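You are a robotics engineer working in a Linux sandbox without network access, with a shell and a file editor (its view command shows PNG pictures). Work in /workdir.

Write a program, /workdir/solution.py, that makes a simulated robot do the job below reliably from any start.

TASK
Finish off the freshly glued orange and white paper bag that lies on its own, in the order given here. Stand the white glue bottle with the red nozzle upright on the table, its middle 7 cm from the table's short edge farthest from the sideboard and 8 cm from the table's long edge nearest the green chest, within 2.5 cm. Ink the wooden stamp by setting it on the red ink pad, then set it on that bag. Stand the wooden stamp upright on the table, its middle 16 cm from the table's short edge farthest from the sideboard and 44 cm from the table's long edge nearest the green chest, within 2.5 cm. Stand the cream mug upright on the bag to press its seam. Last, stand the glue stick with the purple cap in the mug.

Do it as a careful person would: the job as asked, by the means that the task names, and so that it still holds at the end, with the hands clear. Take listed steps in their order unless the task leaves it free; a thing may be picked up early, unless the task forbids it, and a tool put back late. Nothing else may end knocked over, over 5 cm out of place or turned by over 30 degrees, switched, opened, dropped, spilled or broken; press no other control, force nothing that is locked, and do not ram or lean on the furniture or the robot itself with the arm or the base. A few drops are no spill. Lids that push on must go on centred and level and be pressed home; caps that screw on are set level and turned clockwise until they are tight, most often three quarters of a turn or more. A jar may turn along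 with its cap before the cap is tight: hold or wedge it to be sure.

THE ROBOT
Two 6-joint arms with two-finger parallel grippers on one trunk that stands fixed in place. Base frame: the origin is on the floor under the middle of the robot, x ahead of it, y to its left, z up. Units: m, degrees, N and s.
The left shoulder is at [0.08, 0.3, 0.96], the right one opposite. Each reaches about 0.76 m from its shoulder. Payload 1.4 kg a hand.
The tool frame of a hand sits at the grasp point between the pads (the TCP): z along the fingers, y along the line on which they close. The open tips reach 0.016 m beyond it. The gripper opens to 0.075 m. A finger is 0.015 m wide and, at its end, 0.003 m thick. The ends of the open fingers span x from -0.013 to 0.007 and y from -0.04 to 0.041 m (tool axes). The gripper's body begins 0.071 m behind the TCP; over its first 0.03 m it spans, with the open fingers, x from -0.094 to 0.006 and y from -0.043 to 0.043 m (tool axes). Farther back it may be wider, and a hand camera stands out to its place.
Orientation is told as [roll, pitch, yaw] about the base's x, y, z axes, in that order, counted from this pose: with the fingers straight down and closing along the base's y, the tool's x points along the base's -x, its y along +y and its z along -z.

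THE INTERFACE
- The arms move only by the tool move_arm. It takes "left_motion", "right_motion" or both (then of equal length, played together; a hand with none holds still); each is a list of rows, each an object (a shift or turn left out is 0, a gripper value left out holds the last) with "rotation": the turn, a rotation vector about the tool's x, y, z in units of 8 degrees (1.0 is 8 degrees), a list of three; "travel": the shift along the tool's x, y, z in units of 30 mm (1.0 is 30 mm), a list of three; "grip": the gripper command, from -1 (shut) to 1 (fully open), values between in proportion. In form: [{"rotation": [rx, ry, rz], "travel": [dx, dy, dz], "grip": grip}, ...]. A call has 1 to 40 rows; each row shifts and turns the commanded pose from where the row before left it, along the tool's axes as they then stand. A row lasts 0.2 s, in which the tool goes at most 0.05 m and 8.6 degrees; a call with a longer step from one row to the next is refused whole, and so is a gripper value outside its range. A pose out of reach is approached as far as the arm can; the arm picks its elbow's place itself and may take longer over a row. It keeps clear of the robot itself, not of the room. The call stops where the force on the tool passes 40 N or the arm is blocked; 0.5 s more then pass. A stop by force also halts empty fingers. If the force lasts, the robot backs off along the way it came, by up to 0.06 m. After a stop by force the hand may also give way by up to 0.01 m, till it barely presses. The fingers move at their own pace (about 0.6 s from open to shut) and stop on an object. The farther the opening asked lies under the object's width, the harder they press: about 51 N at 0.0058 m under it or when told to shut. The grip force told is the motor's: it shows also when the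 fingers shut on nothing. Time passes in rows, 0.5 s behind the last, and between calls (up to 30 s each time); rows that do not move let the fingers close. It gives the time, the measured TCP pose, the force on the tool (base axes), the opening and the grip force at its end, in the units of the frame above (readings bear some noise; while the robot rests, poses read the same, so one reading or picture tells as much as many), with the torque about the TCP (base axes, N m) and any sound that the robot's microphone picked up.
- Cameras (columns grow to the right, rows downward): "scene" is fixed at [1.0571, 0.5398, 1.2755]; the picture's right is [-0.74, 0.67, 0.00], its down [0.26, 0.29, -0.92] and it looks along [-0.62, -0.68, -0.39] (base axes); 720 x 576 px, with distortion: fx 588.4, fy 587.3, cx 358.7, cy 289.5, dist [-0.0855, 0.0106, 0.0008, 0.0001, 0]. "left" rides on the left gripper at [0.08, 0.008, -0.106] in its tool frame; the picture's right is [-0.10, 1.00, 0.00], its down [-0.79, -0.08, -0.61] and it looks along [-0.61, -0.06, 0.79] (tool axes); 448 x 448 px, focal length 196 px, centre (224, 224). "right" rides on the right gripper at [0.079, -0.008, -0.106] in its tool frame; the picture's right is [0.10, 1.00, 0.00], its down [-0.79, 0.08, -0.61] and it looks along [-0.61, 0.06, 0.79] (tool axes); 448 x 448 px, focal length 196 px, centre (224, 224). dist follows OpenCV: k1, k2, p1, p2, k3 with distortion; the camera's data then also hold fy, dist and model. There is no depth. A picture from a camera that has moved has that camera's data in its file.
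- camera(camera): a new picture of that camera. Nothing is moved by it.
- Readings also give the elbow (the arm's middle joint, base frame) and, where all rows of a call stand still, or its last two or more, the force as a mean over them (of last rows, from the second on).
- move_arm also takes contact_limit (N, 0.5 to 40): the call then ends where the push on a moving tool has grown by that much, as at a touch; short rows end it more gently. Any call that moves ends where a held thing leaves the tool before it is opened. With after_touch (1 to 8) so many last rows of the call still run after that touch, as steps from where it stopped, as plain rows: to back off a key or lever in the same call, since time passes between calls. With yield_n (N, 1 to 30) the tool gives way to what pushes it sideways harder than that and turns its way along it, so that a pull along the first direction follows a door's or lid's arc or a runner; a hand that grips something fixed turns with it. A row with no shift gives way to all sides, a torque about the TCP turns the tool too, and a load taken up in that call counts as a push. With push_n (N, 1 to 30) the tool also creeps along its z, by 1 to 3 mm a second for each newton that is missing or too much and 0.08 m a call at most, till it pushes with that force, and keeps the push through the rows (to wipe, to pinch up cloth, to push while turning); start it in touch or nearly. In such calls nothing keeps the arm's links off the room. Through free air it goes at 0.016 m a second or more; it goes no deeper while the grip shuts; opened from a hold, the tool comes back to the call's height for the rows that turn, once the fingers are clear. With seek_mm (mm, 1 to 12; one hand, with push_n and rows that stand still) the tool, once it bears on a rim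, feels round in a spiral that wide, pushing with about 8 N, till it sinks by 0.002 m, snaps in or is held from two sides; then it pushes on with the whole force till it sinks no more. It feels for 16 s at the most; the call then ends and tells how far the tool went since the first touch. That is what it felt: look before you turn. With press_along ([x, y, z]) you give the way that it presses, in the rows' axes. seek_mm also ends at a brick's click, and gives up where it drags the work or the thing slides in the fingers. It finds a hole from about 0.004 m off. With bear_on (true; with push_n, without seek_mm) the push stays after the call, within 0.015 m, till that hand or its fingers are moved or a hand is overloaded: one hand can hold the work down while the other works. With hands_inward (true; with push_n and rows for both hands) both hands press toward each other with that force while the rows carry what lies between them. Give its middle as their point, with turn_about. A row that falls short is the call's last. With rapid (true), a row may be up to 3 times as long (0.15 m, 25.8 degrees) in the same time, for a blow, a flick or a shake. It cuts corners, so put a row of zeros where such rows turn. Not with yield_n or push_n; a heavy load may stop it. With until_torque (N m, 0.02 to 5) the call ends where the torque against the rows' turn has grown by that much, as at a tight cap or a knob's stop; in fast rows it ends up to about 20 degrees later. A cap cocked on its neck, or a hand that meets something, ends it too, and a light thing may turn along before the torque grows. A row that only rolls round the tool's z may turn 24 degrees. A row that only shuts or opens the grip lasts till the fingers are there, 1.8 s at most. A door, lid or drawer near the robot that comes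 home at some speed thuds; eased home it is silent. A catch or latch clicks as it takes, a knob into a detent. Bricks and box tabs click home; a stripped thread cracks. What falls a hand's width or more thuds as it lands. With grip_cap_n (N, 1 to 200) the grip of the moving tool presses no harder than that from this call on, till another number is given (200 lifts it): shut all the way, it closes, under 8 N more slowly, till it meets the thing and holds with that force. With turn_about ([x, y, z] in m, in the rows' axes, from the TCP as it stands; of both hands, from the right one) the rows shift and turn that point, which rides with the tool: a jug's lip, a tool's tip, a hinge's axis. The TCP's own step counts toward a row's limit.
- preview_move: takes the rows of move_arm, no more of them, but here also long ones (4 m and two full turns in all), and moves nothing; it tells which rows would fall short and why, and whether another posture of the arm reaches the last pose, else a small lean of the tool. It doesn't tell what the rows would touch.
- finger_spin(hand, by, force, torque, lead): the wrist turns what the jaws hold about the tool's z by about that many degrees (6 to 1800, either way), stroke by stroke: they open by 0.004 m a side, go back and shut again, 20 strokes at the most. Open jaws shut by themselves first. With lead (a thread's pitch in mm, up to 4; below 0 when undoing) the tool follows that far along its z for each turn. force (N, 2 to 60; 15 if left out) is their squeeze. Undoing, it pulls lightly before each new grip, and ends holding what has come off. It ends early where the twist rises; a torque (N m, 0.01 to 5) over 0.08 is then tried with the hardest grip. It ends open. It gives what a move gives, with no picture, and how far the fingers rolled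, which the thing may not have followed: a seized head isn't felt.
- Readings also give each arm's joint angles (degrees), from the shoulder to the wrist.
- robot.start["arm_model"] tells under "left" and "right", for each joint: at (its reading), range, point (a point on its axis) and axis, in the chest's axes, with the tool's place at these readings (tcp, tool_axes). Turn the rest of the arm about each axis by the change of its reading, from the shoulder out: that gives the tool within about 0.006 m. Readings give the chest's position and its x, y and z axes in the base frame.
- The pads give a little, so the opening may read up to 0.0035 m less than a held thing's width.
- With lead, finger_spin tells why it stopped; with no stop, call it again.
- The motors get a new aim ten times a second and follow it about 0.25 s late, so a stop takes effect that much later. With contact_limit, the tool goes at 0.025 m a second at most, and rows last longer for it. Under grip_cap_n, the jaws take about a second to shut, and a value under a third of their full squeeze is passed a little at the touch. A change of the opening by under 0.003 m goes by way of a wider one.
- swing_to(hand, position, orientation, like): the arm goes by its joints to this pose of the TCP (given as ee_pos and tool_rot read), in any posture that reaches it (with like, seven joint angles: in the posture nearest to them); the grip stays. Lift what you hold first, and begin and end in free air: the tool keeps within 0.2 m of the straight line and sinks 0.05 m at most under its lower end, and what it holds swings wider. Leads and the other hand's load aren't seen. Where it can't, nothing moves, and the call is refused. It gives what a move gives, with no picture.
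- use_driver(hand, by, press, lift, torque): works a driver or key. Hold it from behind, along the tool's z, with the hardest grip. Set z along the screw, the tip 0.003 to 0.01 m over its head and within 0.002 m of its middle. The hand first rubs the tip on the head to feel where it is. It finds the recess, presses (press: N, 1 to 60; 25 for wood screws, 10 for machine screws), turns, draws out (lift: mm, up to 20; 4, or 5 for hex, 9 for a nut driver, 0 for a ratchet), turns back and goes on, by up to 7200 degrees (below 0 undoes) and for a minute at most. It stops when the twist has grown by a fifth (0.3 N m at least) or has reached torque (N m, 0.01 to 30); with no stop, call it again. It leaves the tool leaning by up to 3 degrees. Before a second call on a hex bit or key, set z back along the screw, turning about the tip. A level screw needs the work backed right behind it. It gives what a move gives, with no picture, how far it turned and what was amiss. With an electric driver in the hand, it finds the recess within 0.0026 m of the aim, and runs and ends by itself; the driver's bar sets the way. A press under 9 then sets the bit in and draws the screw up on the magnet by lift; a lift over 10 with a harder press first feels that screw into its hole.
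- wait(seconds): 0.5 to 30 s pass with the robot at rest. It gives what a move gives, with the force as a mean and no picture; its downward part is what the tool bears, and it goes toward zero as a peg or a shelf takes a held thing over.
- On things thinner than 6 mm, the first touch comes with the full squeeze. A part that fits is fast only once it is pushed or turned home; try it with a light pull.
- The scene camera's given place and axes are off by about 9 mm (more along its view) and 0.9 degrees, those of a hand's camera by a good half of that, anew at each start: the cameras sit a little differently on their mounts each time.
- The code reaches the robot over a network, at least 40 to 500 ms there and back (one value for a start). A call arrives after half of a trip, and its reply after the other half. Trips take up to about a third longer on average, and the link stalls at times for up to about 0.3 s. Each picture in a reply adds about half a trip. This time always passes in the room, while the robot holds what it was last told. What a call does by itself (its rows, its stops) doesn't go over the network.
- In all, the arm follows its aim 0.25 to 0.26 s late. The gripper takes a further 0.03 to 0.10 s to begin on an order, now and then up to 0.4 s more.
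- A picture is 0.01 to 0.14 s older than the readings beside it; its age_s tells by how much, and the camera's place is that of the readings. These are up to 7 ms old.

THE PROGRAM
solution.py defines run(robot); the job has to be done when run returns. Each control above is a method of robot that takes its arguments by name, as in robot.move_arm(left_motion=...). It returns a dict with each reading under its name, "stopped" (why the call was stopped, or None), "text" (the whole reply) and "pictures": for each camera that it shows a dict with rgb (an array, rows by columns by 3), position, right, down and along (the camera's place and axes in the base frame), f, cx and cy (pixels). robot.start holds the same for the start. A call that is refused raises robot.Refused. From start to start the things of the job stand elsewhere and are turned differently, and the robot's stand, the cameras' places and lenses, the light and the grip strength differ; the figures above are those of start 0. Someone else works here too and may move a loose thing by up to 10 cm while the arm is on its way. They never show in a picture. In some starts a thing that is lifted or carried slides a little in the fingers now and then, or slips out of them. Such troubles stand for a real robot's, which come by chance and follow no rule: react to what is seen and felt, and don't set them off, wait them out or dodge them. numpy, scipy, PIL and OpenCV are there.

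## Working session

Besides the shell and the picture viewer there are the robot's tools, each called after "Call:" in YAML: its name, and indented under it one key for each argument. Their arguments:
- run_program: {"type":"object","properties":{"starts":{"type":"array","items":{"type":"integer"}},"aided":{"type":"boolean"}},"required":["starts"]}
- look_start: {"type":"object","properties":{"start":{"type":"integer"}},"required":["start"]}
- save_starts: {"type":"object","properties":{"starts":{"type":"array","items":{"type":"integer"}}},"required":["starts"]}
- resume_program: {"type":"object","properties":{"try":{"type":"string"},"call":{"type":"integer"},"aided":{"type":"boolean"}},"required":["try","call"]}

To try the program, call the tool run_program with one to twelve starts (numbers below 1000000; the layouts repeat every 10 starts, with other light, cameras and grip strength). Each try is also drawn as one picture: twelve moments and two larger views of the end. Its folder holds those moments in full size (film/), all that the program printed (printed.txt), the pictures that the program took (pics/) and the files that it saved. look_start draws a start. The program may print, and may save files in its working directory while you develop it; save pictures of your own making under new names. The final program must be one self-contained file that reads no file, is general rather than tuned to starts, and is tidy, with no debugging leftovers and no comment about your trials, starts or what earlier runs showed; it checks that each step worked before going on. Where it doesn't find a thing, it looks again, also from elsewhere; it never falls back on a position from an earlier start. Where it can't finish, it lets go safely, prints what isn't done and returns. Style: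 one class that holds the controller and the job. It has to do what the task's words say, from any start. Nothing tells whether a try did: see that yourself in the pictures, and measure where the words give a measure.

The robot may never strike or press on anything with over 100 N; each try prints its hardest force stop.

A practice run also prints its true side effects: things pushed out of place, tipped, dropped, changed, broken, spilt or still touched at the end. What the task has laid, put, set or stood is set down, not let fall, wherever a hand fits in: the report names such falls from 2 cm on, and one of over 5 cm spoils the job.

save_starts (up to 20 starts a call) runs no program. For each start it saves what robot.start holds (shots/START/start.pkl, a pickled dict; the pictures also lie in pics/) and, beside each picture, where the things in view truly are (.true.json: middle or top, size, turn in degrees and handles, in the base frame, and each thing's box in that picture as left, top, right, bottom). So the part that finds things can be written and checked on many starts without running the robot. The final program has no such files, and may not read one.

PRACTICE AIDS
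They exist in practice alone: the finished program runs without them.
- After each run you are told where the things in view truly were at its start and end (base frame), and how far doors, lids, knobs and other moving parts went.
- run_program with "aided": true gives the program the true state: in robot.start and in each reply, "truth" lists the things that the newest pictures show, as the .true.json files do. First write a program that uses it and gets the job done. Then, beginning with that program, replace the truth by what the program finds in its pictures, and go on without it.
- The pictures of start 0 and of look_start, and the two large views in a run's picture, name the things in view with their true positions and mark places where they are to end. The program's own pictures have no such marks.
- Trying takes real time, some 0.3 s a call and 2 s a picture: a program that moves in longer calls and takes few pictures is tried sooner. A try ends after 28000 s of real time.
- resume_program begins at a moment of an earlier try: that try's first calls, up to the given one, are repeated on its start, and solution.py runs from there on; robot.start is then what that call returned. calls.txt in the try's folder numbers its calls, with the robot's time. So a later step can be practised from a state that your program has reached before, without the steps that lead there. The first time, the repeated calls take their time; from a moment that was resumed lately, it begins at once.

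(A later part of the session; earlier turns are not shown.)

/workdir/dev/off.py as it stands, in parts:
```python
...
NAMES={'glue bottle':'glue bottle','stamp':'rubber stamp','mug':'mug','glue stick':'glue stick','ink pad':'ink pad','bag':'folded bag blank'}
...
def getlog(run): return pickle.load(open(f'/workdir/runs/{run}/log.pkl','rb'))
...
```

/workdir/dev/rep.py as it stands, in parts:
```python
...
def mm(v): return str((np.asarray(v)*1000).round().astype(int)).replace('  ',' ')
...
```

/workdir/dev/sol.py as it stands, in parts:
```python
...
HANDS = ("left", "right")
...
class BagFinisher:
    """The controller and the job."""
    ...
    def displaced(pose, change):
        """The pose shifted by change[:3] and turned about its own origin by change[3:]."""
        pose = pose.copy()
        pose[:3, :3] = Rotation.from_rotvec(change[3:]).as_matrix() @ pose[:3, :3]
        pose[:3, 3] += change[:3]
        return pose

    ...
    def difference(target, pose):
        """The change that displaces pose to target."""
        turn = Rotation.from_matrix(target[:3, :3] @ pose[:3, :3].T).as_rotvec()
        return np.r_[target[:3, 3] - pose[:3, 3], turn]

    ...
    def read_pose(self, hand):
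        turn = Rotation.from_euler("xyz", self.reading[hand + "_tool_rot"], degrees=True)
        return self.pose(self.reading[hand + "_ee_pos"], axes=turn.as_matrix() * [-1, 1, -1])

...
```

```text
truly, at the start (base frame, m): glue bottle middle [0.353, -0.238, 0.765], turned -87.0 degrees; rubber stamp middle [0.706, 0.068, 0.789], turned 0.0 degrees; ink pad top [0.603, -0.023, 0.764], turned -90.0 degrees; folded bag blank middle [0.329, -0.047, 0.751], its own corners [[0.298, 0.037, 0.751], [0.295, -0.112, 0.751], [0.28, -0.125, 0.751], [0.284, 0.038, 0.751]], 49% lying open; mug middle [0.661, -0.263, 0.797], turned -80.0 degrees; glue stick middle [0.581, -0.257, 0.798], turned -176.0 degrees; pressed-flat bag blank middle [0.372, 0.299, 0.754], its own corners [[0.467, 0.281, 0.754], [0.348, 0.393, 0.754], [0.277, 0.317, 0.754], [0.397, 0.206, 0.754]], 100% lying open; printed sheet middle [0.38, 0.256, 0.752], its own corners [[0.283, 0.377, 0.752], [0.252, 0.17, 0.752], [0.477, 0.136, 0.752], [0.508, 0.343, 0.751]], 100% lying open; printed sheet middle [0.376, 0.252, 0.753], its own corners [[0.276, 0.371, 0.753], [0.25, 0.162, 0.753], [0.476, 0.134, 0.753], [0.502, 0.343, 0.753]], 100% lying open; printed sheet middle [0.375, 0.254, 0.753], its own corners [[0.276, 0.372, 0.753], [0.248, 0.164, 0.753], [0.474, 0.135, 0.752], [0.502, 0.343, 0.752]], 100% lying open; printed sheet middle [0.378, 0.251, 0.752], its own corners [[0.277, 0.369, 0.752], [0.253, 0.16, 0.752], [0.479, 0.134, 0.752], [0.503, 0.343, 0.752]], 100% lying open; printed sheet middle [0.38, 0.248, 0.751], its own corners [[0.282, 0.368, 0.751], [0.252, 0.16, 0.751], [0.478, 0.129, 0.751], [0.508, 0.337, 0.751]], 100% lying open; drink sachet middle [0.441, 0.414, 0.798], turned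 -91.0 degrees; printed sheet middle [0.369, 0.244, 0.75], its own corners [[0.264, 0.358, 0.75], [0.247, 0.149, 0.75], [0.474, 0.131, 0.75], [0.491, 0.34, 0.75]], 100% lying open; drink sachet middle [0.44, 0.412, 0.789], turned -94.0 degrees; plain sheet middle [0.363, 0.433, 0.808], its own corners [[0.238, 0.411, 0.797], [0.427, 0.322, 0.811], [0.489, 0.455, 0.799], [0.299, 0.544, 0.812]], 100% lying open
truly, at the end (base frame, m): glue bottle middle [0.321, -0.246, 0.799], turned 180.0 degrees; rubber stamp middle [0.676, -0.154, 0.789], turned -16.0 degrees; ink pad top [0.603, -0.023, 0.764], turned -90.0 degrees; folded bag blank middle [0.343, -0.057, 0.75], its own corners [[0.305, 0.025, 0.751], [0.315, -0.124, 0.751], [0.301, -0.139, 0.751], [0.291, 0.024, 0.751]], 50% lying open; mug middle [0.359, -0.068, 0.798], turned -60.0 degrees; glue stick middle [0.348, -0.056, 0.806], turned -128.0 degrees; plain sheet middle [0.363, 0.433, 0.808], its own corners [[0.238, 0.411, 0.797], [0.427, 0.322, 0.811], [0.489, 0.455, 0.799], [0.299, 0.544, 0.812]], 100% lying open; drink sachet middle [0.441, 0.414, 0.798], turned -91.0 degrees; drink sachet middle [0.44, 0.412, 0.789], turned -94.0 degrees; glue nozzle middle [0.32, -0.246, 0.868], turned to 0.0 degrees (shut 0.0, open 180.0); drink sachet middle [0.439, 0.414, 0.781], turned -88.0 degrees; glue cap middle [0.321, -0.246, 0.849], turned 180.0 degrees; drink sachet middle [0.438, 0.412, 0.773], turned -91.0 degrees; wooden bowl middle [0.46, 0.502, 0.781], turned -90.0 degrees; drink sachet middle [0.437, 0.414, 0.764], turned -94.0 degrees; pressed-flat bag blank middle [0.372, 0.299, 0.754], its own corners [[0.467, 0.281, 0.754], [0.348, 0.393, 0.754], [0.277, 0.317, 0.754], [0.397, 0.206, 0.754]],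 100% lying open
truly, parts that move: glue nozzle turns from 0 (shut) to 180 (open) degrees: -0 at the start, -0 to -0 on the way, 0 at the end
calls 196 real 822

start 2104: the program ran to its end; ended at 461 s after 240 calls; force stops 0; side effects: none; picture: runs/013_start2104/film.png
truly, at the start (base frame, m): glue bottle middle [0.403, -0.288, 0.765], turned -87.0 degrees; rubber stamp middle [0.675, 0.018, 0.789], turned 0.0 degrees; ink pad top [0.653, -0.073, 0.764], turned -90.0 degrees; folded bag blank middle [0.379, -0.097, 0.751], its own corners [[0.348, -0.013, 0.751], [0.345, -0.162, 0.751], [0.33, -0.175, 0.751], [0.334, -0.012, 0.751]], 49% lying open; mug middle [0.753, -0.319, 0.797], turned 19.0 degrees; glue stick middle [0.488, -0.274, 0.798], turned 10.0 degrees; plain sheet middle [0.413, 0.383, 0.808], its own corners [[0.288, 0.361, 0.797], [0.477, 0.272, 0.811], [0.539, 0.405, 0.799], [0.349, 0.494, 0.812]], 100% lying open; glue cap middle [0.354, -0.29, 0.765], turned -87.0 degrees; glue nozzle middle [0.335, -0.292, 0.765], turned to -0.0 degrees (shut 0.0, open 180.0); pressed-flat bag blank middle [0.422, 0.249, 0.754], its own corners [[0.517, 0.231, 0.754], [0.398, 0.343, 0.754], [0.327, 0.267, 0.754], [0.447, 0.156, 0.754]], 100% lying open; drink sachet middle [0.491, 0.364, 0.798], turned -91.0 degrees; drink sachet middle [0.49, 0.362, 0.789], turned -94.0 degrees; drink sachet middle [0.489, 0.364, 0.781], turned -88.0 degrees; drink sachet middle [0.488, 0.362, 0.773], turned -91.0 degrees; printed sheet middle [0.425, 0.204, 0.753], its own corners [[0.326, 0.322, 0.753], [0.298, 0.114, 0.753], [0.524, 0.085, 0.752], [0.552, 0.293, 0.752]], 100% lying open; printed sheet middle [0.43, 0.206, 0.752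], its own corners [[0.333, 0.327, 0.752], [0.302, 0.12, 0.752], [0.527, 0.086, 0.752], [0.558, 0.293, 0.751]], 100% lying open
truly, at the end (base frame, m): glue bottle middle [0.366, -0.293, 0.799], turned 20.0 degrees; rubber stamp middle [0.729, -0.198, 0.789], turned -59.0 degrees; ink pad top [0.653, -0.072, 0.764], turned -90.0 degrees; folded bag blank middle [0.38, -0.096, 0.75], its own corners [[0.346, -0.013, 0.751], [0.35, -0.162, 0.751], [0.335, -0.177, 0.751], [0.332, -0.014, 0.751]], 49% lying open; mug middle [0.382, -0.076, 0.798], turned 91.0 degrees; glue stick middle [0.376, -0.095, 0.806], turned 24.0 degrees; glue nozzle middle [0.367, -0.292, 0.868], turned to 0.0 degrees (shut 0.0, open 180.0); glue cap middle [0.366, -0.293, 0.849], turned 20.0 degrees; plain sheet middle [0.413, 0.383, 0.808], its own corners [[0.288, 0.361, 0.797], [0.477, 0.272, 0.811], [0.539, 0.405, 0.799], [0.349, 0.494, 0.812]], 100% lying open; cracker pack middle [0.428, 0.455, 0.777], turned -15.0 degrees; wafer pack middle [0.502, 0.47, 0.77], turned -25.0 degrees; drink sachet middle [0.491, 0.364, 0.798], turned -91.0 degrees; drink sachet middle [0.49, 0.362, 0.789], turned -94.0 degrees; wooden bowl middle [0.51, 0.452, 0.781], turned -90.0 degrees; drink sachet middle [0.489, 0.364, 0.781], turned -88.0 degrees; drink sachet middle [0.488, 0.362, 0.773], turned -91.0 degrees
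truly, parts that move: glue nozzle turns from 0 (shut) to 180 (open) degrees: -0 at the start, -0 to -0 on the way, 0 at the end
calls 241 real 1026

start 2203: the program ran to its end; ended at 291 s after 181 calls; force stops 0; side effects: mug tipped; mug was dropped, not set down; mug was let fall 7 cm into its place; picture: runs/013_start2203/film.png
truly, at the start (base frame, m): glue bottle middle [0.353, -0.288, 0.765], turned -87.0 degrees; rubber stamp middle [0.6, 0.02, 0.789], turned 0.0 degrees; ink pad top [0.603, -0.073, 0.764], turned -90.0 degrees; folded bag blank middle [0.329, -0.097, 0.751], its own corners [[0.298, -0.013, 0.751], [0.295, -0.162, 0.751], [0.28, -0.175, 0.751], [0.284, -0.012, 0.751]], 49% lying open; mug middle [0.594, -0.314, 0.797], turned 85.0 degrees; glue stick middle [0.451, -0.341, 0.798], turned -92.0 degrees; plain sheet middle [0.363, 0.383, 0.808], its own corners [[0.238, 0.361, 0.797], [0.427, 0.272, 0.811], [0.489, 0.405, 0.799], [0.299, 0.494, 0.812]], 100% lying open; glue nozzle middle [0.285, -0.292, 0.765], turned to -0.0 degrees (shut 0.0, open 180.0); glue cap middle [0.304, -0.29, 0.765], turned -87.0 degrees; drink sachet middle [0.441, 0.364, 0.798], turned -91.0 degrees; drink sachet middle [0.44, 0.362, 0.789], turned -94.0 degrees; pressed-flat bag blank middle [0.372, 0.249, 0.754], its own corners [[0.467, 0.231, 0.754], [0.348, 0.342, 0.754], [0.278, 0.267, 0.754], [0.397, 0.156, 0.754]], 100% lying open; drink sachet middle [0.439, 0.364, 0.781], turned -88.0 degrees; drink sachet middle [0.438, 0.362, 0.773], turned -91.0 degrees; printed sheet middle [0.375, 0.203, 0.753], its own corners [[0.276, 0.322, 0.753], [0.248, 0.114, 0.753], [0.474, 0.084, 0.752], [0.502, 0.293, 0.752]], 100%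 lying open; printed sheet middle [0.376, 0.202, 0.753], its own corners [[0.276, 0.321, 0.753], [0.25, 0.112, 0.753], [0.476, 0.084, 0.753], [0.502, 0.293, 0.753]], 100% lying open
truly, at the end (base frame, m): glue bottle middle [0.321, -0.292, 0.799], turned 17.0 degrees; rubber stamp middle [0.677, -0.202, 0.789], turned -118.0 degrees; ink pad top [0.603, -0.073, 0.764], turned -90.0 degrees; folded bag blank middle [0.335, -0.107, 0.75], its own corners [[0.296, -0.027, 0.751], [0.309, -0.175, 0.751], [0.295, -0.19, 0.751], [0.282, -0.028, 0.751]], 50% lying open; mug middle [0.394, -0.183, 0.781], turned 61.0 degrees; glue stick middle [0.451, -0.341, 0.798], turned -92.0 degrees; glue nozzle middle [0.321, -0.292, 0.868], turned to 0.0 degrees (shut 0.0, open 180.0); plain sheet middle [0.363, 0.383, 0.808], its own corners [[0.238, 0.361, 0.797], [0.427, 0.272, 0.811], [0.489, 0.405, 0.799], [0.299, 0.494, 0.812]], 100% lying open; glue cap middle [0.321, -0.292, 0.849], turned 17.0 degrees; cracker pack middle [0.378, 0.455, 0.777], turned -15.0 degrees; wafer pack middle [0.452, 0.47, 0.77], turned -25.0 degrees; drink sachet middle [0.441, 0.364, 0.798], turned -91.0 degrees; drink sachet middle [0.44, 0.362, 0.789], turned -94.0 degrees; wooden bowl middle [0.46, 0.452, 0.781], turned -90.0 degrees; drink sachet middle [0.439, 0.364, 0.781], turned -88.0 degrees; drink sachet middle [0.438, 0.362, 0.773], turned -91.0 degrees
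truly, parts that move: glue nozzle turns from 0 (shut) to 180 (open) degrees: -0 at the start, -0 to -0 on the way, 0 at the end
Giving up: I cannot find the mug.
Not done: stand the mug on the bag; stand the glue stick in the mug.
calls 182 real 807
```

```bash
cd /workdir; export OMP_NUM_THREADS=1 OPENBLAS_NUM_THREADS=1; timeout 500 python dev/rep.py all 013
```

```text
##### 013_start2104
23   search mug 0.76 was [.76] d
23 find mug looks3 | err[ -2 -16  3] tilt 0/0 foot0.75
23   search ink pad 0.98 was [.98] d
23 find ink pad looks0 | err[ 2 -14  0] tilt 0/None foot0
23   search bag 0.99 was [.99] d
23 find bag looks0 | err[ 5 -6 1] tilt 0/None foot0
  ok [-4 -3]t0 [2 0]t0 [4 0]t0
121 FAULT drop stamp at 12/37 z0.816
124 carry NONE
128 MISSING bag [.75]
145   search stamp 0.68 was [.29] d[-38 32 -46]
145 find stamp looks17 | err[ 1 -11  2] tilt 88/90 foot0.75
148 find bag looks3 | err[ 3 -8 2] tilt 0/None foot0
148 == d the stamp at its place False off[-309 157]t90
  ok [-1 2]t0 [3 1]t0 [-6 0]t0
239 find glue stick looks6 | err[ 3 -10 -5] tilt 0/0 foot0.757
   calls 241 real 1026
##### 013_start2203
  ok [ 1 -2]t0 [1 2]t0
97 TRUE MOVE folded bag blank [ 6 -11 -1] tilt None
  ok [ 4 19]t0 [-3 -2]t0
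142 FAULT drop mug at 15/33 z0.821
145 carry NONE
180 find mug looks28 | err[ 86 -31 83] tilt 1/89 foot0.721
180 == stand the mug on the bag False off[ 50 -93]t89
   Giving up: I cannot find the mug.
Not done: stand the mug on the bag; stand the glue stick in the mug.
calls 182 real 807
##### 013_start400
  ok [ 2 -1]t0 [ 1 -3]t0 [6 8]t0 [2 1]t0 [7 3]t0 [-4 0]t0
188 find glue stick looks6 | err[-6 -5 5] tilt 0/0 foot0.757
   calls 190 real 817
##### 013_start401
  ok [-2 2]t0 [-2 -2]t0 [5 2]t0
116 TRUE MOVE ink pad [26 25 -6] tilt 0
  ok [-2 -1]t0
128 TRUE MOVE ink pad [-26 -25  6] tilt None
  ok [1 6]t0 [-3 1]t0
192 find glue stick looks6 | err[ 7 -5 6] tilt 0/0 foot0.757
   calls 194 real 792
##### 013_start402
  ok [0 0]t0 [3 2]t0 [ 6 -5]t0
121 TRUE MOVE ink pad [36 0 -6] tilt 0
  ok [-1 1]t0
134 TRUE MOVE ink pad [-36  0  6] tilt None
  ok [6 6]t0 [0 0]t0
193 find glue stick looks6 | err[-11 -6  4] tilt 0/0 foot0.757
   calls 195 real 861
##### 013_start403
  ok [-3 1]t0 [0 0]t0 [ 9 13]t0 [-2 2]t0 [4 1]t0 [-4 1]t0
189 find glue stick looks6 | err[12 -2 -6] tilt 0/0 foot0.757
   calls 191 real 814
##### 013_start404
  ok [ 5 -3]t0 [3 1]t0 [7 2]t0
119 MISSING glue stick [.6]
122 find glue stick looks3 | err[ -4 -10  1] tilt 0/0 foot0.75
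  ok [2 5]t0 [13 2]t0 [-4 -1]t0
187 find glue stick looks6 | err[-2 -9 5] tilt 0/0 foot0.757
   calls 189 real 853
##### 013_start405
  ok [-3 -1]t0 [0 4]t0 [10 1]t0 [3 4]t0 [3 3]t0 [-1 -3]t0
196 find glue stick looks6 | err[ 9 -6 4] tilt 0/0 foot0.757
   calls 198 real 812
##### 013_start406
  ok [-2 -2]t0 [-1 -3]t0
96 TRUE MOVE folded bag blank [ 6 -11 -1] tilt None
  ok [ 3 19]t0 [-4 -5]t0 [6 5]t0 [-2 3]t0
189 find glue stick looks6 | err[ 0 2 -5] tilt 0/0 foot0.757
   calls 191 real 925
##### 013_start407
  ok [ 4 -4]t0 [ 0 -5]t0 [ 9 17]t0 [-1 1]t0 [12 7]t0 [-2 0]t0
188 find glue stick looks6 | err[-4 0 5] tilt 0/0 foot0.757
   calls 190 real 862
##### 013_start408
20 PLAN glue bottle right c8.1 lean5>5 ASIDE t13
47 == glue bottle at its place False off[124 303]t90
50 TRUE MOVE top bag of the finished pile [ 7 -9 0] tilt None
  ok [ 1 -5]t0
75 TRUE MOVE second bag of the finished pile [ 8 -8 0] tilt None
  ok [2 2]t0 [8 5]t0 [-3 -1]t0 [5 1]t0 [ 0 -1]t0
219 find glue stick looks6 | err[-6 1 5] tilt 0/0 foot0.757
   calls 221 real 1054
##### 013_start409
  ok [ 1 -6]t0 [ 2 -4]t0
98 TRUE MOVE folded bag blank [ 13 -10 -1] tilt None
  ok [-3 15]t0 [-4 -4]t0 [4 4]t0 [-2 -4]t0
194 find glue stick looks7 | err[-5 0 6] tilt 0/0 foot0.757
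   calls 196 real 822
```

View /workdir/runs/013_start2203/film.png

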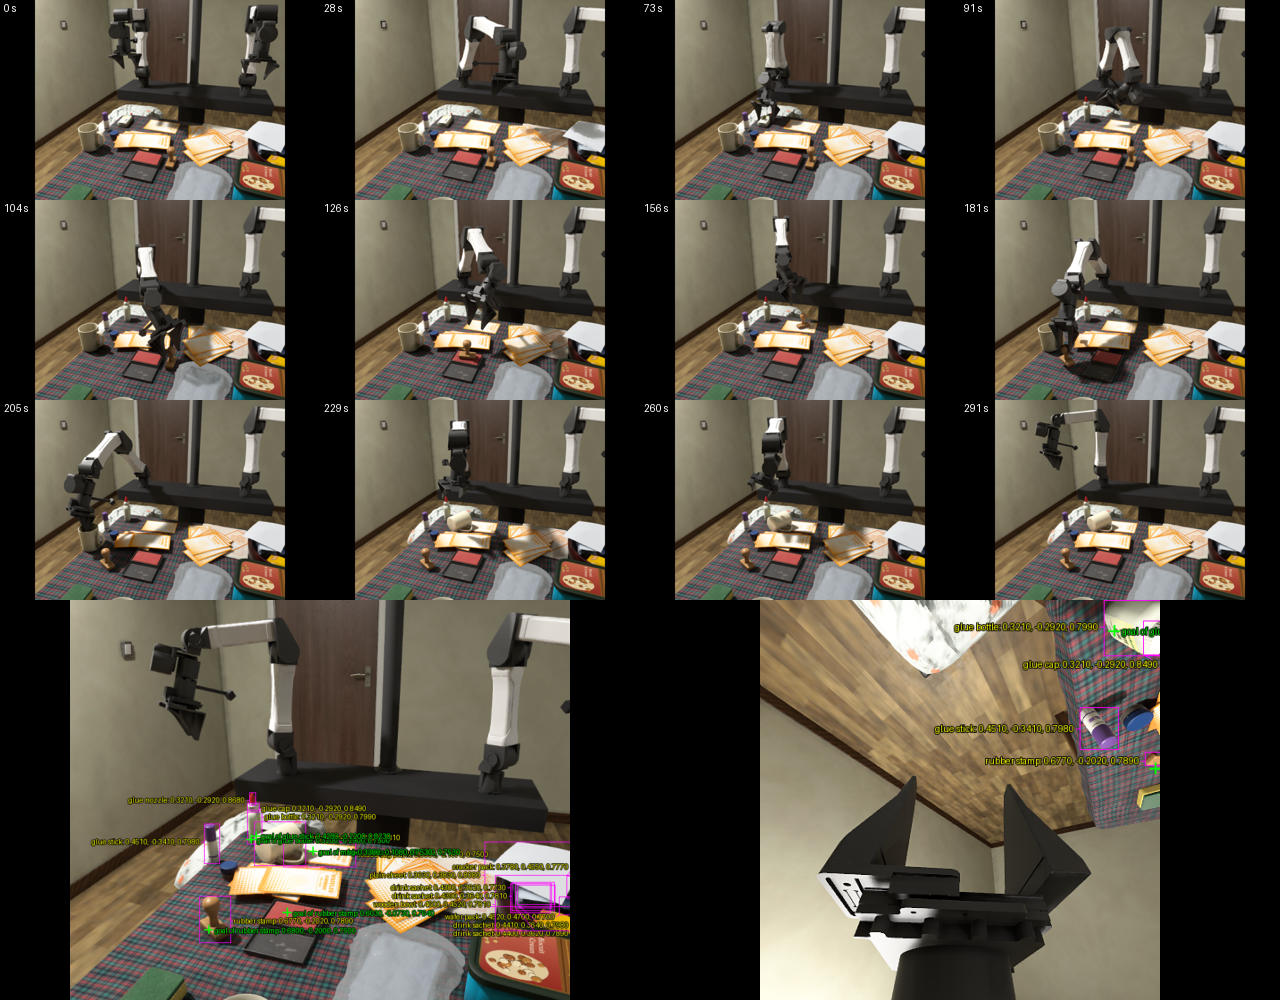

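```bash
cd /workdir/dev; cat ds.py; export OMP_NUM_THREADS=1 OPENBLAS_NUM_THREADS=1; timeout 100 python rep.py 013_start2203 2 143 182 | grep -v move | head -30; timeout 200 python rep.py pics 013_start2203 144 165
```

```text
"""Offline data set: views of logged runs with true poses brought into the run's estimated frame."""
from off import *
from rep import last_truth, MID, mm
import glob
def tp(T,name):
    t=T.get(NAMES[name])
    if t is None: return None
    return true_pose(T,name)
class Run:
    def __init__(s,run):
        s.name=run; s.log=log=getlog(run); s.notes=notes=log[0]['notes']; s.B=B=BagFinisher(Record(start=log[0]))
        s.n0=[n for n in notes if n['name']=='survey'][0]; T=last_truth(log,s.n0['n']); s.layout=layout_truth(int(run.split('start')[1].split('_')[0]))
        a=[];b=[]
        for k,P in s.n0['poses'].items():
            t=T.get(NAMES[k])
            if t: a.append((t.get('centre') or t['top'])[:2]); b.append(B.apply(P,np.array(MID[k]))[0,:2])
        a,b=np.array(a),np.array(b); ok=np.linalg.norm(b-a-np.median(b-a,0),axis=1)<.015; a,b=a[ok],b[ok]; A,Bb=a-a.mean(0),b-b.mean(0)
        th=np.arctan2((A[:,0]*Bb[:,1]-A[:,1]*Bb[:,0]).sum(),(A*Bb).sum()); G=B.pose(turn=th*UP); G[:2,3]=b.mean(0)-G[:2,:2]@a.mean(0); s.G=G
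        for t in B.things.values(): t.missing=False
        s.vn={n['n']-1:n for n in notes if n['name']=='take_view'}
        s.idx=[i for i in s.vn if i>=s.n0['n']]
        B.on_cloth=(B.apply(np.linalg.inv(s.n0['table']),GRID)[...,:2]>-.04).all(-1)&(B.apply(np.linalg.inv(s.n0['table']),GRID)[...,0]<.85); B.table=s.n0['table']
        V=[s.view(i) for i in s.vn if i<s.n0['n']]; B.balance(V); B.balance(V); s.survey=V
    def view(s,i):
        n=s.vn[i]; r=n['r']; p=s.log[i]['pictures'][r['cam']]; rgb=np.asarray(p['rgb'])
        v=Record(arm=s.B.arms.get(r['cam']),cam=r['cam'],camera=r['cam'],rgb=rgb,colours={},focal=np.array([p['f'],p.get('fy',p['f'])]),centre=np.array([p['cx'],p['cy']]),distortion=np.array(p.get('dist',np.zeros(5))),pose=r['pose'],origin=r['origin'],i=i,matched=r['matched'])
        v.free=np.unpackbits(r['free'])[:rgb.shape[0]*rgb.shape[1]].reshape(rgb.shape[:2]).astype(np.float32); v.bare=np.uint8(v.free); return v
    def truth(s,i):
        """name -> (pose in the estimated frame or None if askew, truth entry)"""
        T={**s.layout,**last_truth(s.log,i+1)}; out={}
        for k in NAMES:
            t=T[NAMES[k]]; ok=k in('bag','ink pad') or t['tilt']<2 or (k=='glue bottle' and t['tilt']>86 and t['centre'][2]<.77)
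            P=s.G@true_pose(T,k)
            out[k]=(P if ok else None,t)
        return out
    def held(s,i):
        n=s.vn[i]; return n['thing'] if any(g is not None for g in n['grasps'].values()) else None
def all_runs(pat='00[6-9]_*'): return [d.split('/')[-2] for d in sorted(glob.glob(f'/workdir/runs/{pat}/log.pkl'))]
142 FAULT drop mug at 15/33 z0.821
143 grip r w28.3 f0.0 F[0.9, 0.5, -0.6]
144 grip r w0.0 f41.2 F[-0.8, -0.5, -1.5]
145 carry NONE
150 grip r w74.6 f0.0 F[1.4, 0.7, -0.4]
155   search mug 0.00 was [.05] d[-67 11 -28]
158   search mug 0.39 was [.3] d[-143  88 -32]
161   search mug 0.44 was [.31] d[-104  58 -66]
164   search mug 0.00 was [.32] d[-105  51 -66]
167   search mug 0.00 was [.26] d[-34 328 -67]
170   search mug 0.00 was [.16] d[ 21 355 -67]
174   search mug 0.00 was [.28] d[-105  83 -65]
177   search mug 0.00 was [.1] d[ 345 -137 -27]
180   search mug 0.00 was [.13] d[ 345 -137 -27]
180 find mug looks28 | err[ 86 -31 83] tilt 1/89 foot0.721
180 == stand the mug on the bag False off[ 50 -93]t89 | err[ 86 -31 83] tilt 1/89 foot0.721
   Giving up: I cannot find the mug.
Not done: stand the mug on the bag; stand the glue stick in the mug.
calls 182 real 807
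```

View /workdir/dev/a.png

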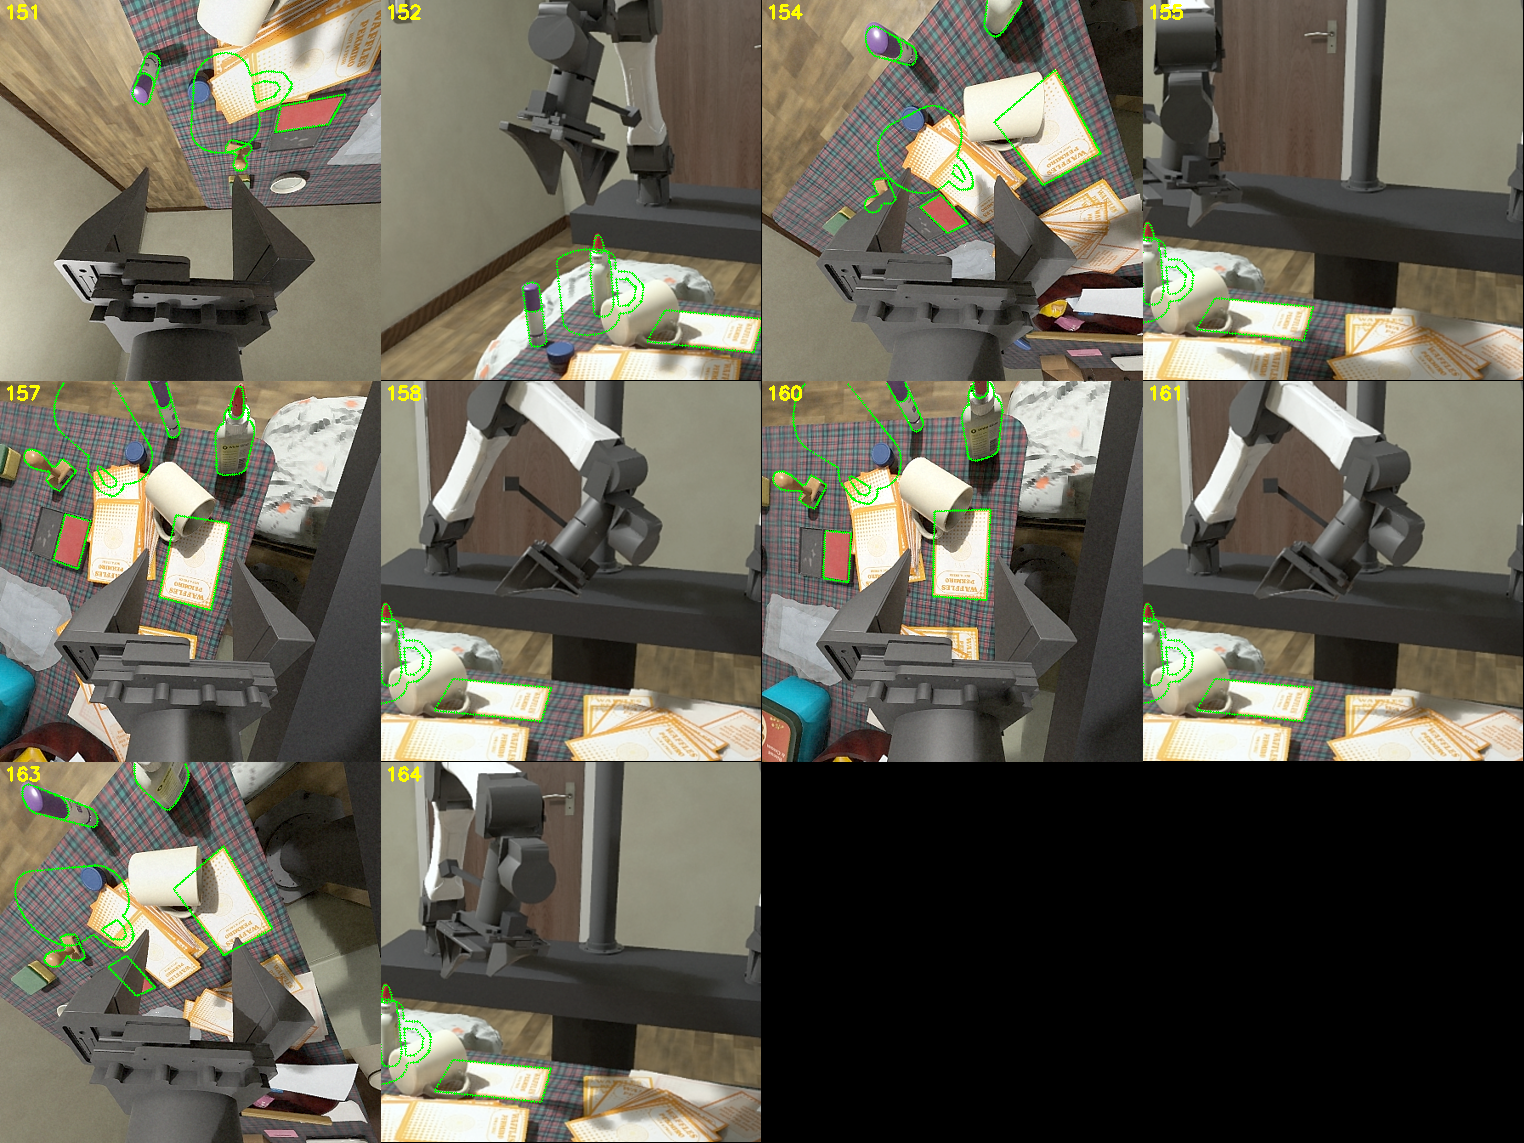

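```bash
cd /workdir/dev; export OMP_NUM_THREADS=1 OPENBLAS_NUM_THREADS=1; cat > x5.py <<'EOF'
from rep import *
run=sys.argv[1]; log=getlog(run); notes=log[0]['notes']
want=sys.argv[2]
a=[n for n in notes if n['name']=='attempt' and n['r'][0].startswith(want)][-1]
c=[n for n in notes if n['name']=='carry' and a['n0']<=n['n0']<=a['n']][-1]
s=[n for n in notes if n['name']=='set_down' and a['n0']<=n['n0']<=a['n']][-1]
B=BagFinisher(Record(start=log[0]))
h=[h for h in HANDS if c['grasps'][h] is not None][0]; G=c['grasps'][h]
B.reading=[e for e in log[:c['n']] if e['call']=='move_arm'][-1]; E=B.difference(c['tools'][h],B.read_pose(h))
print(run,h,'lean',np.degrees(np.arccos(-G[2,2])).round())
for i in range(c['n0'],s['n']+2):
    e=log[i]
    if e['call']=='move_arm':
        B.reading=e; P=B.displaced(B.read_pose(h),E)@np.linalg.inv(G); rows=e['args'][h+'_motion']
        print(i,len(rows),'grip' in rows[0],'foot',mm(P[:3,3]-c['r'][:3,3]),'tilt',np.degrees(P[:2,2]),e[h+'_force'])
    elif e['call']=='camera':
        T={t['name']:t for t in e['truth']}; o=[]
        for k in (NAMES[a['thing']],'folded bag blank'):
            if k in T: o.append((k[:6],mm(np.array(T[k]['centre'])-c['r'][:3,3]),T[k].get('tilt'),T[k].get('foot_top_z',[0])[0]))
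        print(i,e['args']['camera'],o)
EOF
for r in 013_start409 013_start406 013_start407; do timeout 100 python x5.py $r "stamp the"; done
```

```text
013_start409 right lean 41.0
89 13 False foot [ 4 3 42] tilt [-0.5  0.3] [1.6, 0.2, 0.3]
90 3 False foot [-1 0 21] tilt [0.  0.1] [-0.5, -0.1, 2.6]
91 right [('rubber', '[ 4 -1 60]', 1, 0.771), ('folded', '[ 1 -2 0]', None, 0)]
92 scene [('rubber', '[ 4 -1 60]', 1, 0.771), ('folded', '[ 1 -2 0]', None, 0)]
93 2 False foot [-1 -2 3] tilt [0.2 0.1] [0.1, 1.0, 1.9]
94 2 False foot [ 2 -2 0] tilt [-0.4 -0.8] [-0.2, 1.7, 3.1]
95 2 False foot [5 2 0] tilt [-1.2 -2.2] [1.1, 0.8, 4.1]
96 2 True foot [5 3 0] tilt [-1.  -2.2] [-0.5, -0.2, 0.2]
97 6 False foot [ -6 -44 73] tilt [-1.3 -2. ] [-0.9, 1.8, -3.1]
98 right [('rubber', '[11 3 39]', 0, 0.75), ('folded', '[ 14 -12 -1]', None, 0)]
99 scene [('rubber', '[11 3 39]', 0, 0.75), ('folded', '[ 14 -12 -1]', None, 0)]
013_start406 right lean 41.0
86 13 False foot [ 1 -1 36] tilt [ 0.5 -0.4] [3.2, 1.6, 0.3]
87 2 False foot [-2 -2 20] tilt [ 0.9 -0.1] [0.4, -0.2, 2.1]
88 right [('rubber', '[ 2 -4 58]', 1, 0.771), ('folded', '[-1 -3 -1]', None, 0)]
89 scene [('rubber', '[ 2 -4 58]', 1, 0.771), ('folded', '[-1 -3 -1]', None, 0)]
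90 3 False foot [-2 -1 2] tilt [0.5 0.3] [-0.1, -0.9, 1.7]
91 1 False foot [-1 -1 3] tilt [0.2 0.3] [4.2, 2.7, -3.2]
92 4 False foot [-1 -3 -1] tilt [-0.1 -0. ] [-0.8, 0.4, 3.1]
93 2 False foot [ 4 3 -1] tilt [-1.2 -1.5] [-0.4, 1.4, 5.1]
94 2 True foot [4 4 0] tilt [-1.2 -1.7] [-0.8, 0.2, -0.1]
95 6 False foot [-19 -37 70] tilt [-1.  -1.6] [2.7, 1.2, -0.3]
96 right [('rubber', '[ 8 5 38]', 0, 0.751), ('folded', '[ 5 -14 -2]', None, 0)]
97 scene [('rubber', '[ 8 5 38]', 0, 0.751), ('folded', '[ 5 -14 -2]', None, 0)]
013_start407 right lean 42.0
86 13 False foot [-1 -7 37] tilt [0.9 0.8] [5.1, 1.6, -1.4]
87 2 False foot [-3 -7 19] tilt [1.2 0.7] [0.0, -0.9, 0.5]
88 right [('rubber', '[ 4 -4 57]', 1, 0.768), ('folded', '[ 0 -4 0]', None, 0)]
89 scene [('rubber', '[ 4 -4 57]', 1, 0.768), ('folded', '[ 0 -4 0]', None, 0)]
90 2 False foot [-1 0 3] tilt [0.4 0.2] [0.4, -1.7, 2.7]
91 2 False foot [2 2 0] tilt [-0.3 -0.9] [-0.8, 1.1, 3.3]
92 2 False foot [5 7 0] tilt [-1.3 -2.3] [-0.1, 1.5, 5.5]
93 2 True foot [-1 1 -8] tilt [ 0.2 -1.1] [-0.7, 1.8, 1.7]
94 6 False foot [-10 -44 65] tilt [-0.2 -1.1] [-0.4, 1.2, -3.1]
95 right [('rubber', '[10 12 39]', 0, 0.751), ('folded', '[ 1 -5 -1]', None, 0)]
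96 scene [('rubber', '[10 12 39]', 0, 0.751), ('folded', '[ 1 -5 -1]', None, 0)]
```

```bash
cd /workdir/dev; export OMP_NUM_THREADS=1 OPENBLAS_NUM_THREADS=1; for r in 007 008 009 010 011 012 013; do timeout 200 python rep.py all $r 2>/dev/null | awk '/#####/{r=$2} /TRUE MOVE (mug|glue stick|glue bottle|rubber stamp)|LOST|line_up FALSE/{print r, $0}'; done | head -60
```

```text
007_start100 97 line_up FALSE
007_start102 234 line_up FALSE
007_start104 148 line_up FALSE
007_start104 153 line_up FALSE
007_start104 158 line_up FALSE
007_start108 87 line_up FALSE
008_start103 69 line_up FALSE
008_start103 136 line_up FALSE
008_start105 192 line_up FALSE
008_start106 175 line_up FALSE
008_start106 188 line_up FALSE
008_start106 225 line_up FALSE
008_start106 305 line_up FALSE
008_start106 309 line_up FALSE
008_start110 177 line_up FALSE
008_start114 218 line_up FALSE
008_start118 196 line_up FALSE
008_start118 255 line_up FALSE
009_start107 213 line_up FALSE
010_start1000 72 line_up FALSE
010_start1000 175 TRUE MOVE mug [20 5 0] tilt 0
010_start1000 187 TRUE MOVE mug [20 4 0] tilt 0
010_start1013 171 line_up FALSE
010_start1031 254 TRUE MOVE mug [-10  2 30] tilt 1
010_start1031 259 TRUE MOVE mug [ 22 -104 -16] tilt 5
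010_start1031 260 line_up FALSE
010_start1031 264 TRUE MOVE mug [-3 2 36] tilt 4
010_start1031 267 TRUE MOVE mug [-1 0 40] tilt 4
010_start1031 271 TRUE MOVE mug [ 28 24 -67] tilt 48
010_start1031 273 line_up FALSE
010_start1031 277 TRUE MOVE mug [-1 -1 37] tilt 46
010_start1031 280 TRUE MOVE mug [-1 0 38] tilt 45
010_start1031 284 TRUE MOVE mug [ 7  6 -65] tilt 70
010_start1031 295 TRUE MOVE mug [-34 -30 -50] tilt 90
010_start1031 483 TRUE MOVE glue stick [ 3 -3 38] tilt 83
010_start1031 489 TRUE MOVE glue stick [-7 85 20] tilt 3
010_start1031 496 TRUE MOVE glue stick [ 2  0 -18] tilt 0
010_start1031 532 TRUE MOVE mug [-6 2 29] tilt 2
010_start1031 535 TRUE MOVE mug [-13 17 93] tilt 2
010_start1031 537 line_up FALSE
010_start1031 541 TRUE MOVE mug [-1 0 40] tilt 2
010_start1031 547 TRUE MOVE mug [10 -2 19] tilt 4
010_start1031 551 TRUE MOVE mug [ 52 256 -165] tilt 2
010_start1031 558 TRUE MOVE mug [ 1 -1 -16] tilt 1
010_start1031 588 TRUE MOVE glue stick [-9 -3 29] tilt 2
010_start1031 592 TRUE MOVE glue stick [ -55 -105 -10] tilt 1
010_start1031 593 line_up FALSE
010_start1031 595 TRUE MOVE glue stick [-4 0 11] tilt 1
010_start1031 598 TRUE MOVE glue stick [-2 -1 40] tilt 1
010_start1031 601 TRUE MOVE glue stick [-3 0 40] tilt 1
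010_start1031 605 TRUE MOVE glue stick [ 9  1 -94] tilt 1
010_start1031 612 TRUE MOVE glue stick [ 3  0 -17] tilt 0
010_start2005 166 line_up FALSE
010_start2302 143 line_up FALSE
011_start200 144 line_up FALSE
011_start202 145 line_up FALSE
011_start205 145 line_up FALSE
011_start208 168 line_up FALSE
011_start208 172 line_up FALSE
011_start208 176 line_up FALSE
```

```bash
cd /workdir/dev; export OMP_NUM_THREADS=1 OPENBLAS_NUM_THREADS=1; cat > x6.py <<'EOF'
# things that moved by more than 20 mm between two pictures while no hand was within 12 cm or holding them; slides in the fingers
from rep import *
for d in sorted(glob.glob('/workdir/runs/0*_*/log.pkl')):
    run=d.split('/')[-2]
    if run<'007': continue
    log=getlog(run); notes=log[0].get('notes',[]); T={}; out=[]
    spans=[(n['thing'] or '',n['n0'],n['n']) for n in notes if n['name'] in('check_load','set_down','carry','put_aside')]
    for i,e in enumerate(log):
        if e['call'] in('camera','start') and isinstance(e.get('truth'),list):
            for t in e['truth']:
                k=t['name']
                if k not in NAMES.values() or (k=='ink pad' and 'top' not in t): continue
                p=np.array(t.get('centre') or t['top'])
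                if k in T and np.linalg.norm(p-T[k][1])>.022:
                    j=T[k][0]
                    if not any(NAMES.get(th)==k and a<=i+3 and b>=j-3 for th,a,b in spans): out.append(f"{j}-{i} {k} {mm(p-T[k][1])} t{t.get('tilt')}")
                T[k]=(i,p)
    print(run[:3],run[9:],*out) if out else print('.',end='',flush=True)
EOF
timeout 550 python x6.py
```

```text
.......................010 1031 251-254 mug [-10  2 30] t1 255-259 mug [ 22 -104 -16] t5 262-264 mug [-3 2 36] t4 265-267 mug [-1 0 40] t4 268-271 mug [ 28 24 -67] t48 275-277 mug [-1 -1 37] t46 278-280 mug [-1 0 38] t45 281-284 mug [ 7  6 -65] t70 285-295 mug [-34 -30 -50] t90 479-483 glue stick [ 3 -3 38] t83 484-489 glue stick [-7 85 20] t3 526-532 mug [-6 2 29] t2 533-535 mug [-13 17 93] t2 539-541 mug [-1 0 40] t2 548-551 mug [ 52 256 -165] t2 584-588 glue stick [-9 -3 29] t2 589-592 glue stick [ -55 -105 -10] t1 596-598 glue stick [-2 -1 40] t1 599-601 glue stick [-3 0 40] t1 602-605 glue stick [ 9  1 -94] t1
...................012 302 126-129 mug [94 12 0] t0
..012 309 126-129 mug [18 25 0] t0
............
```

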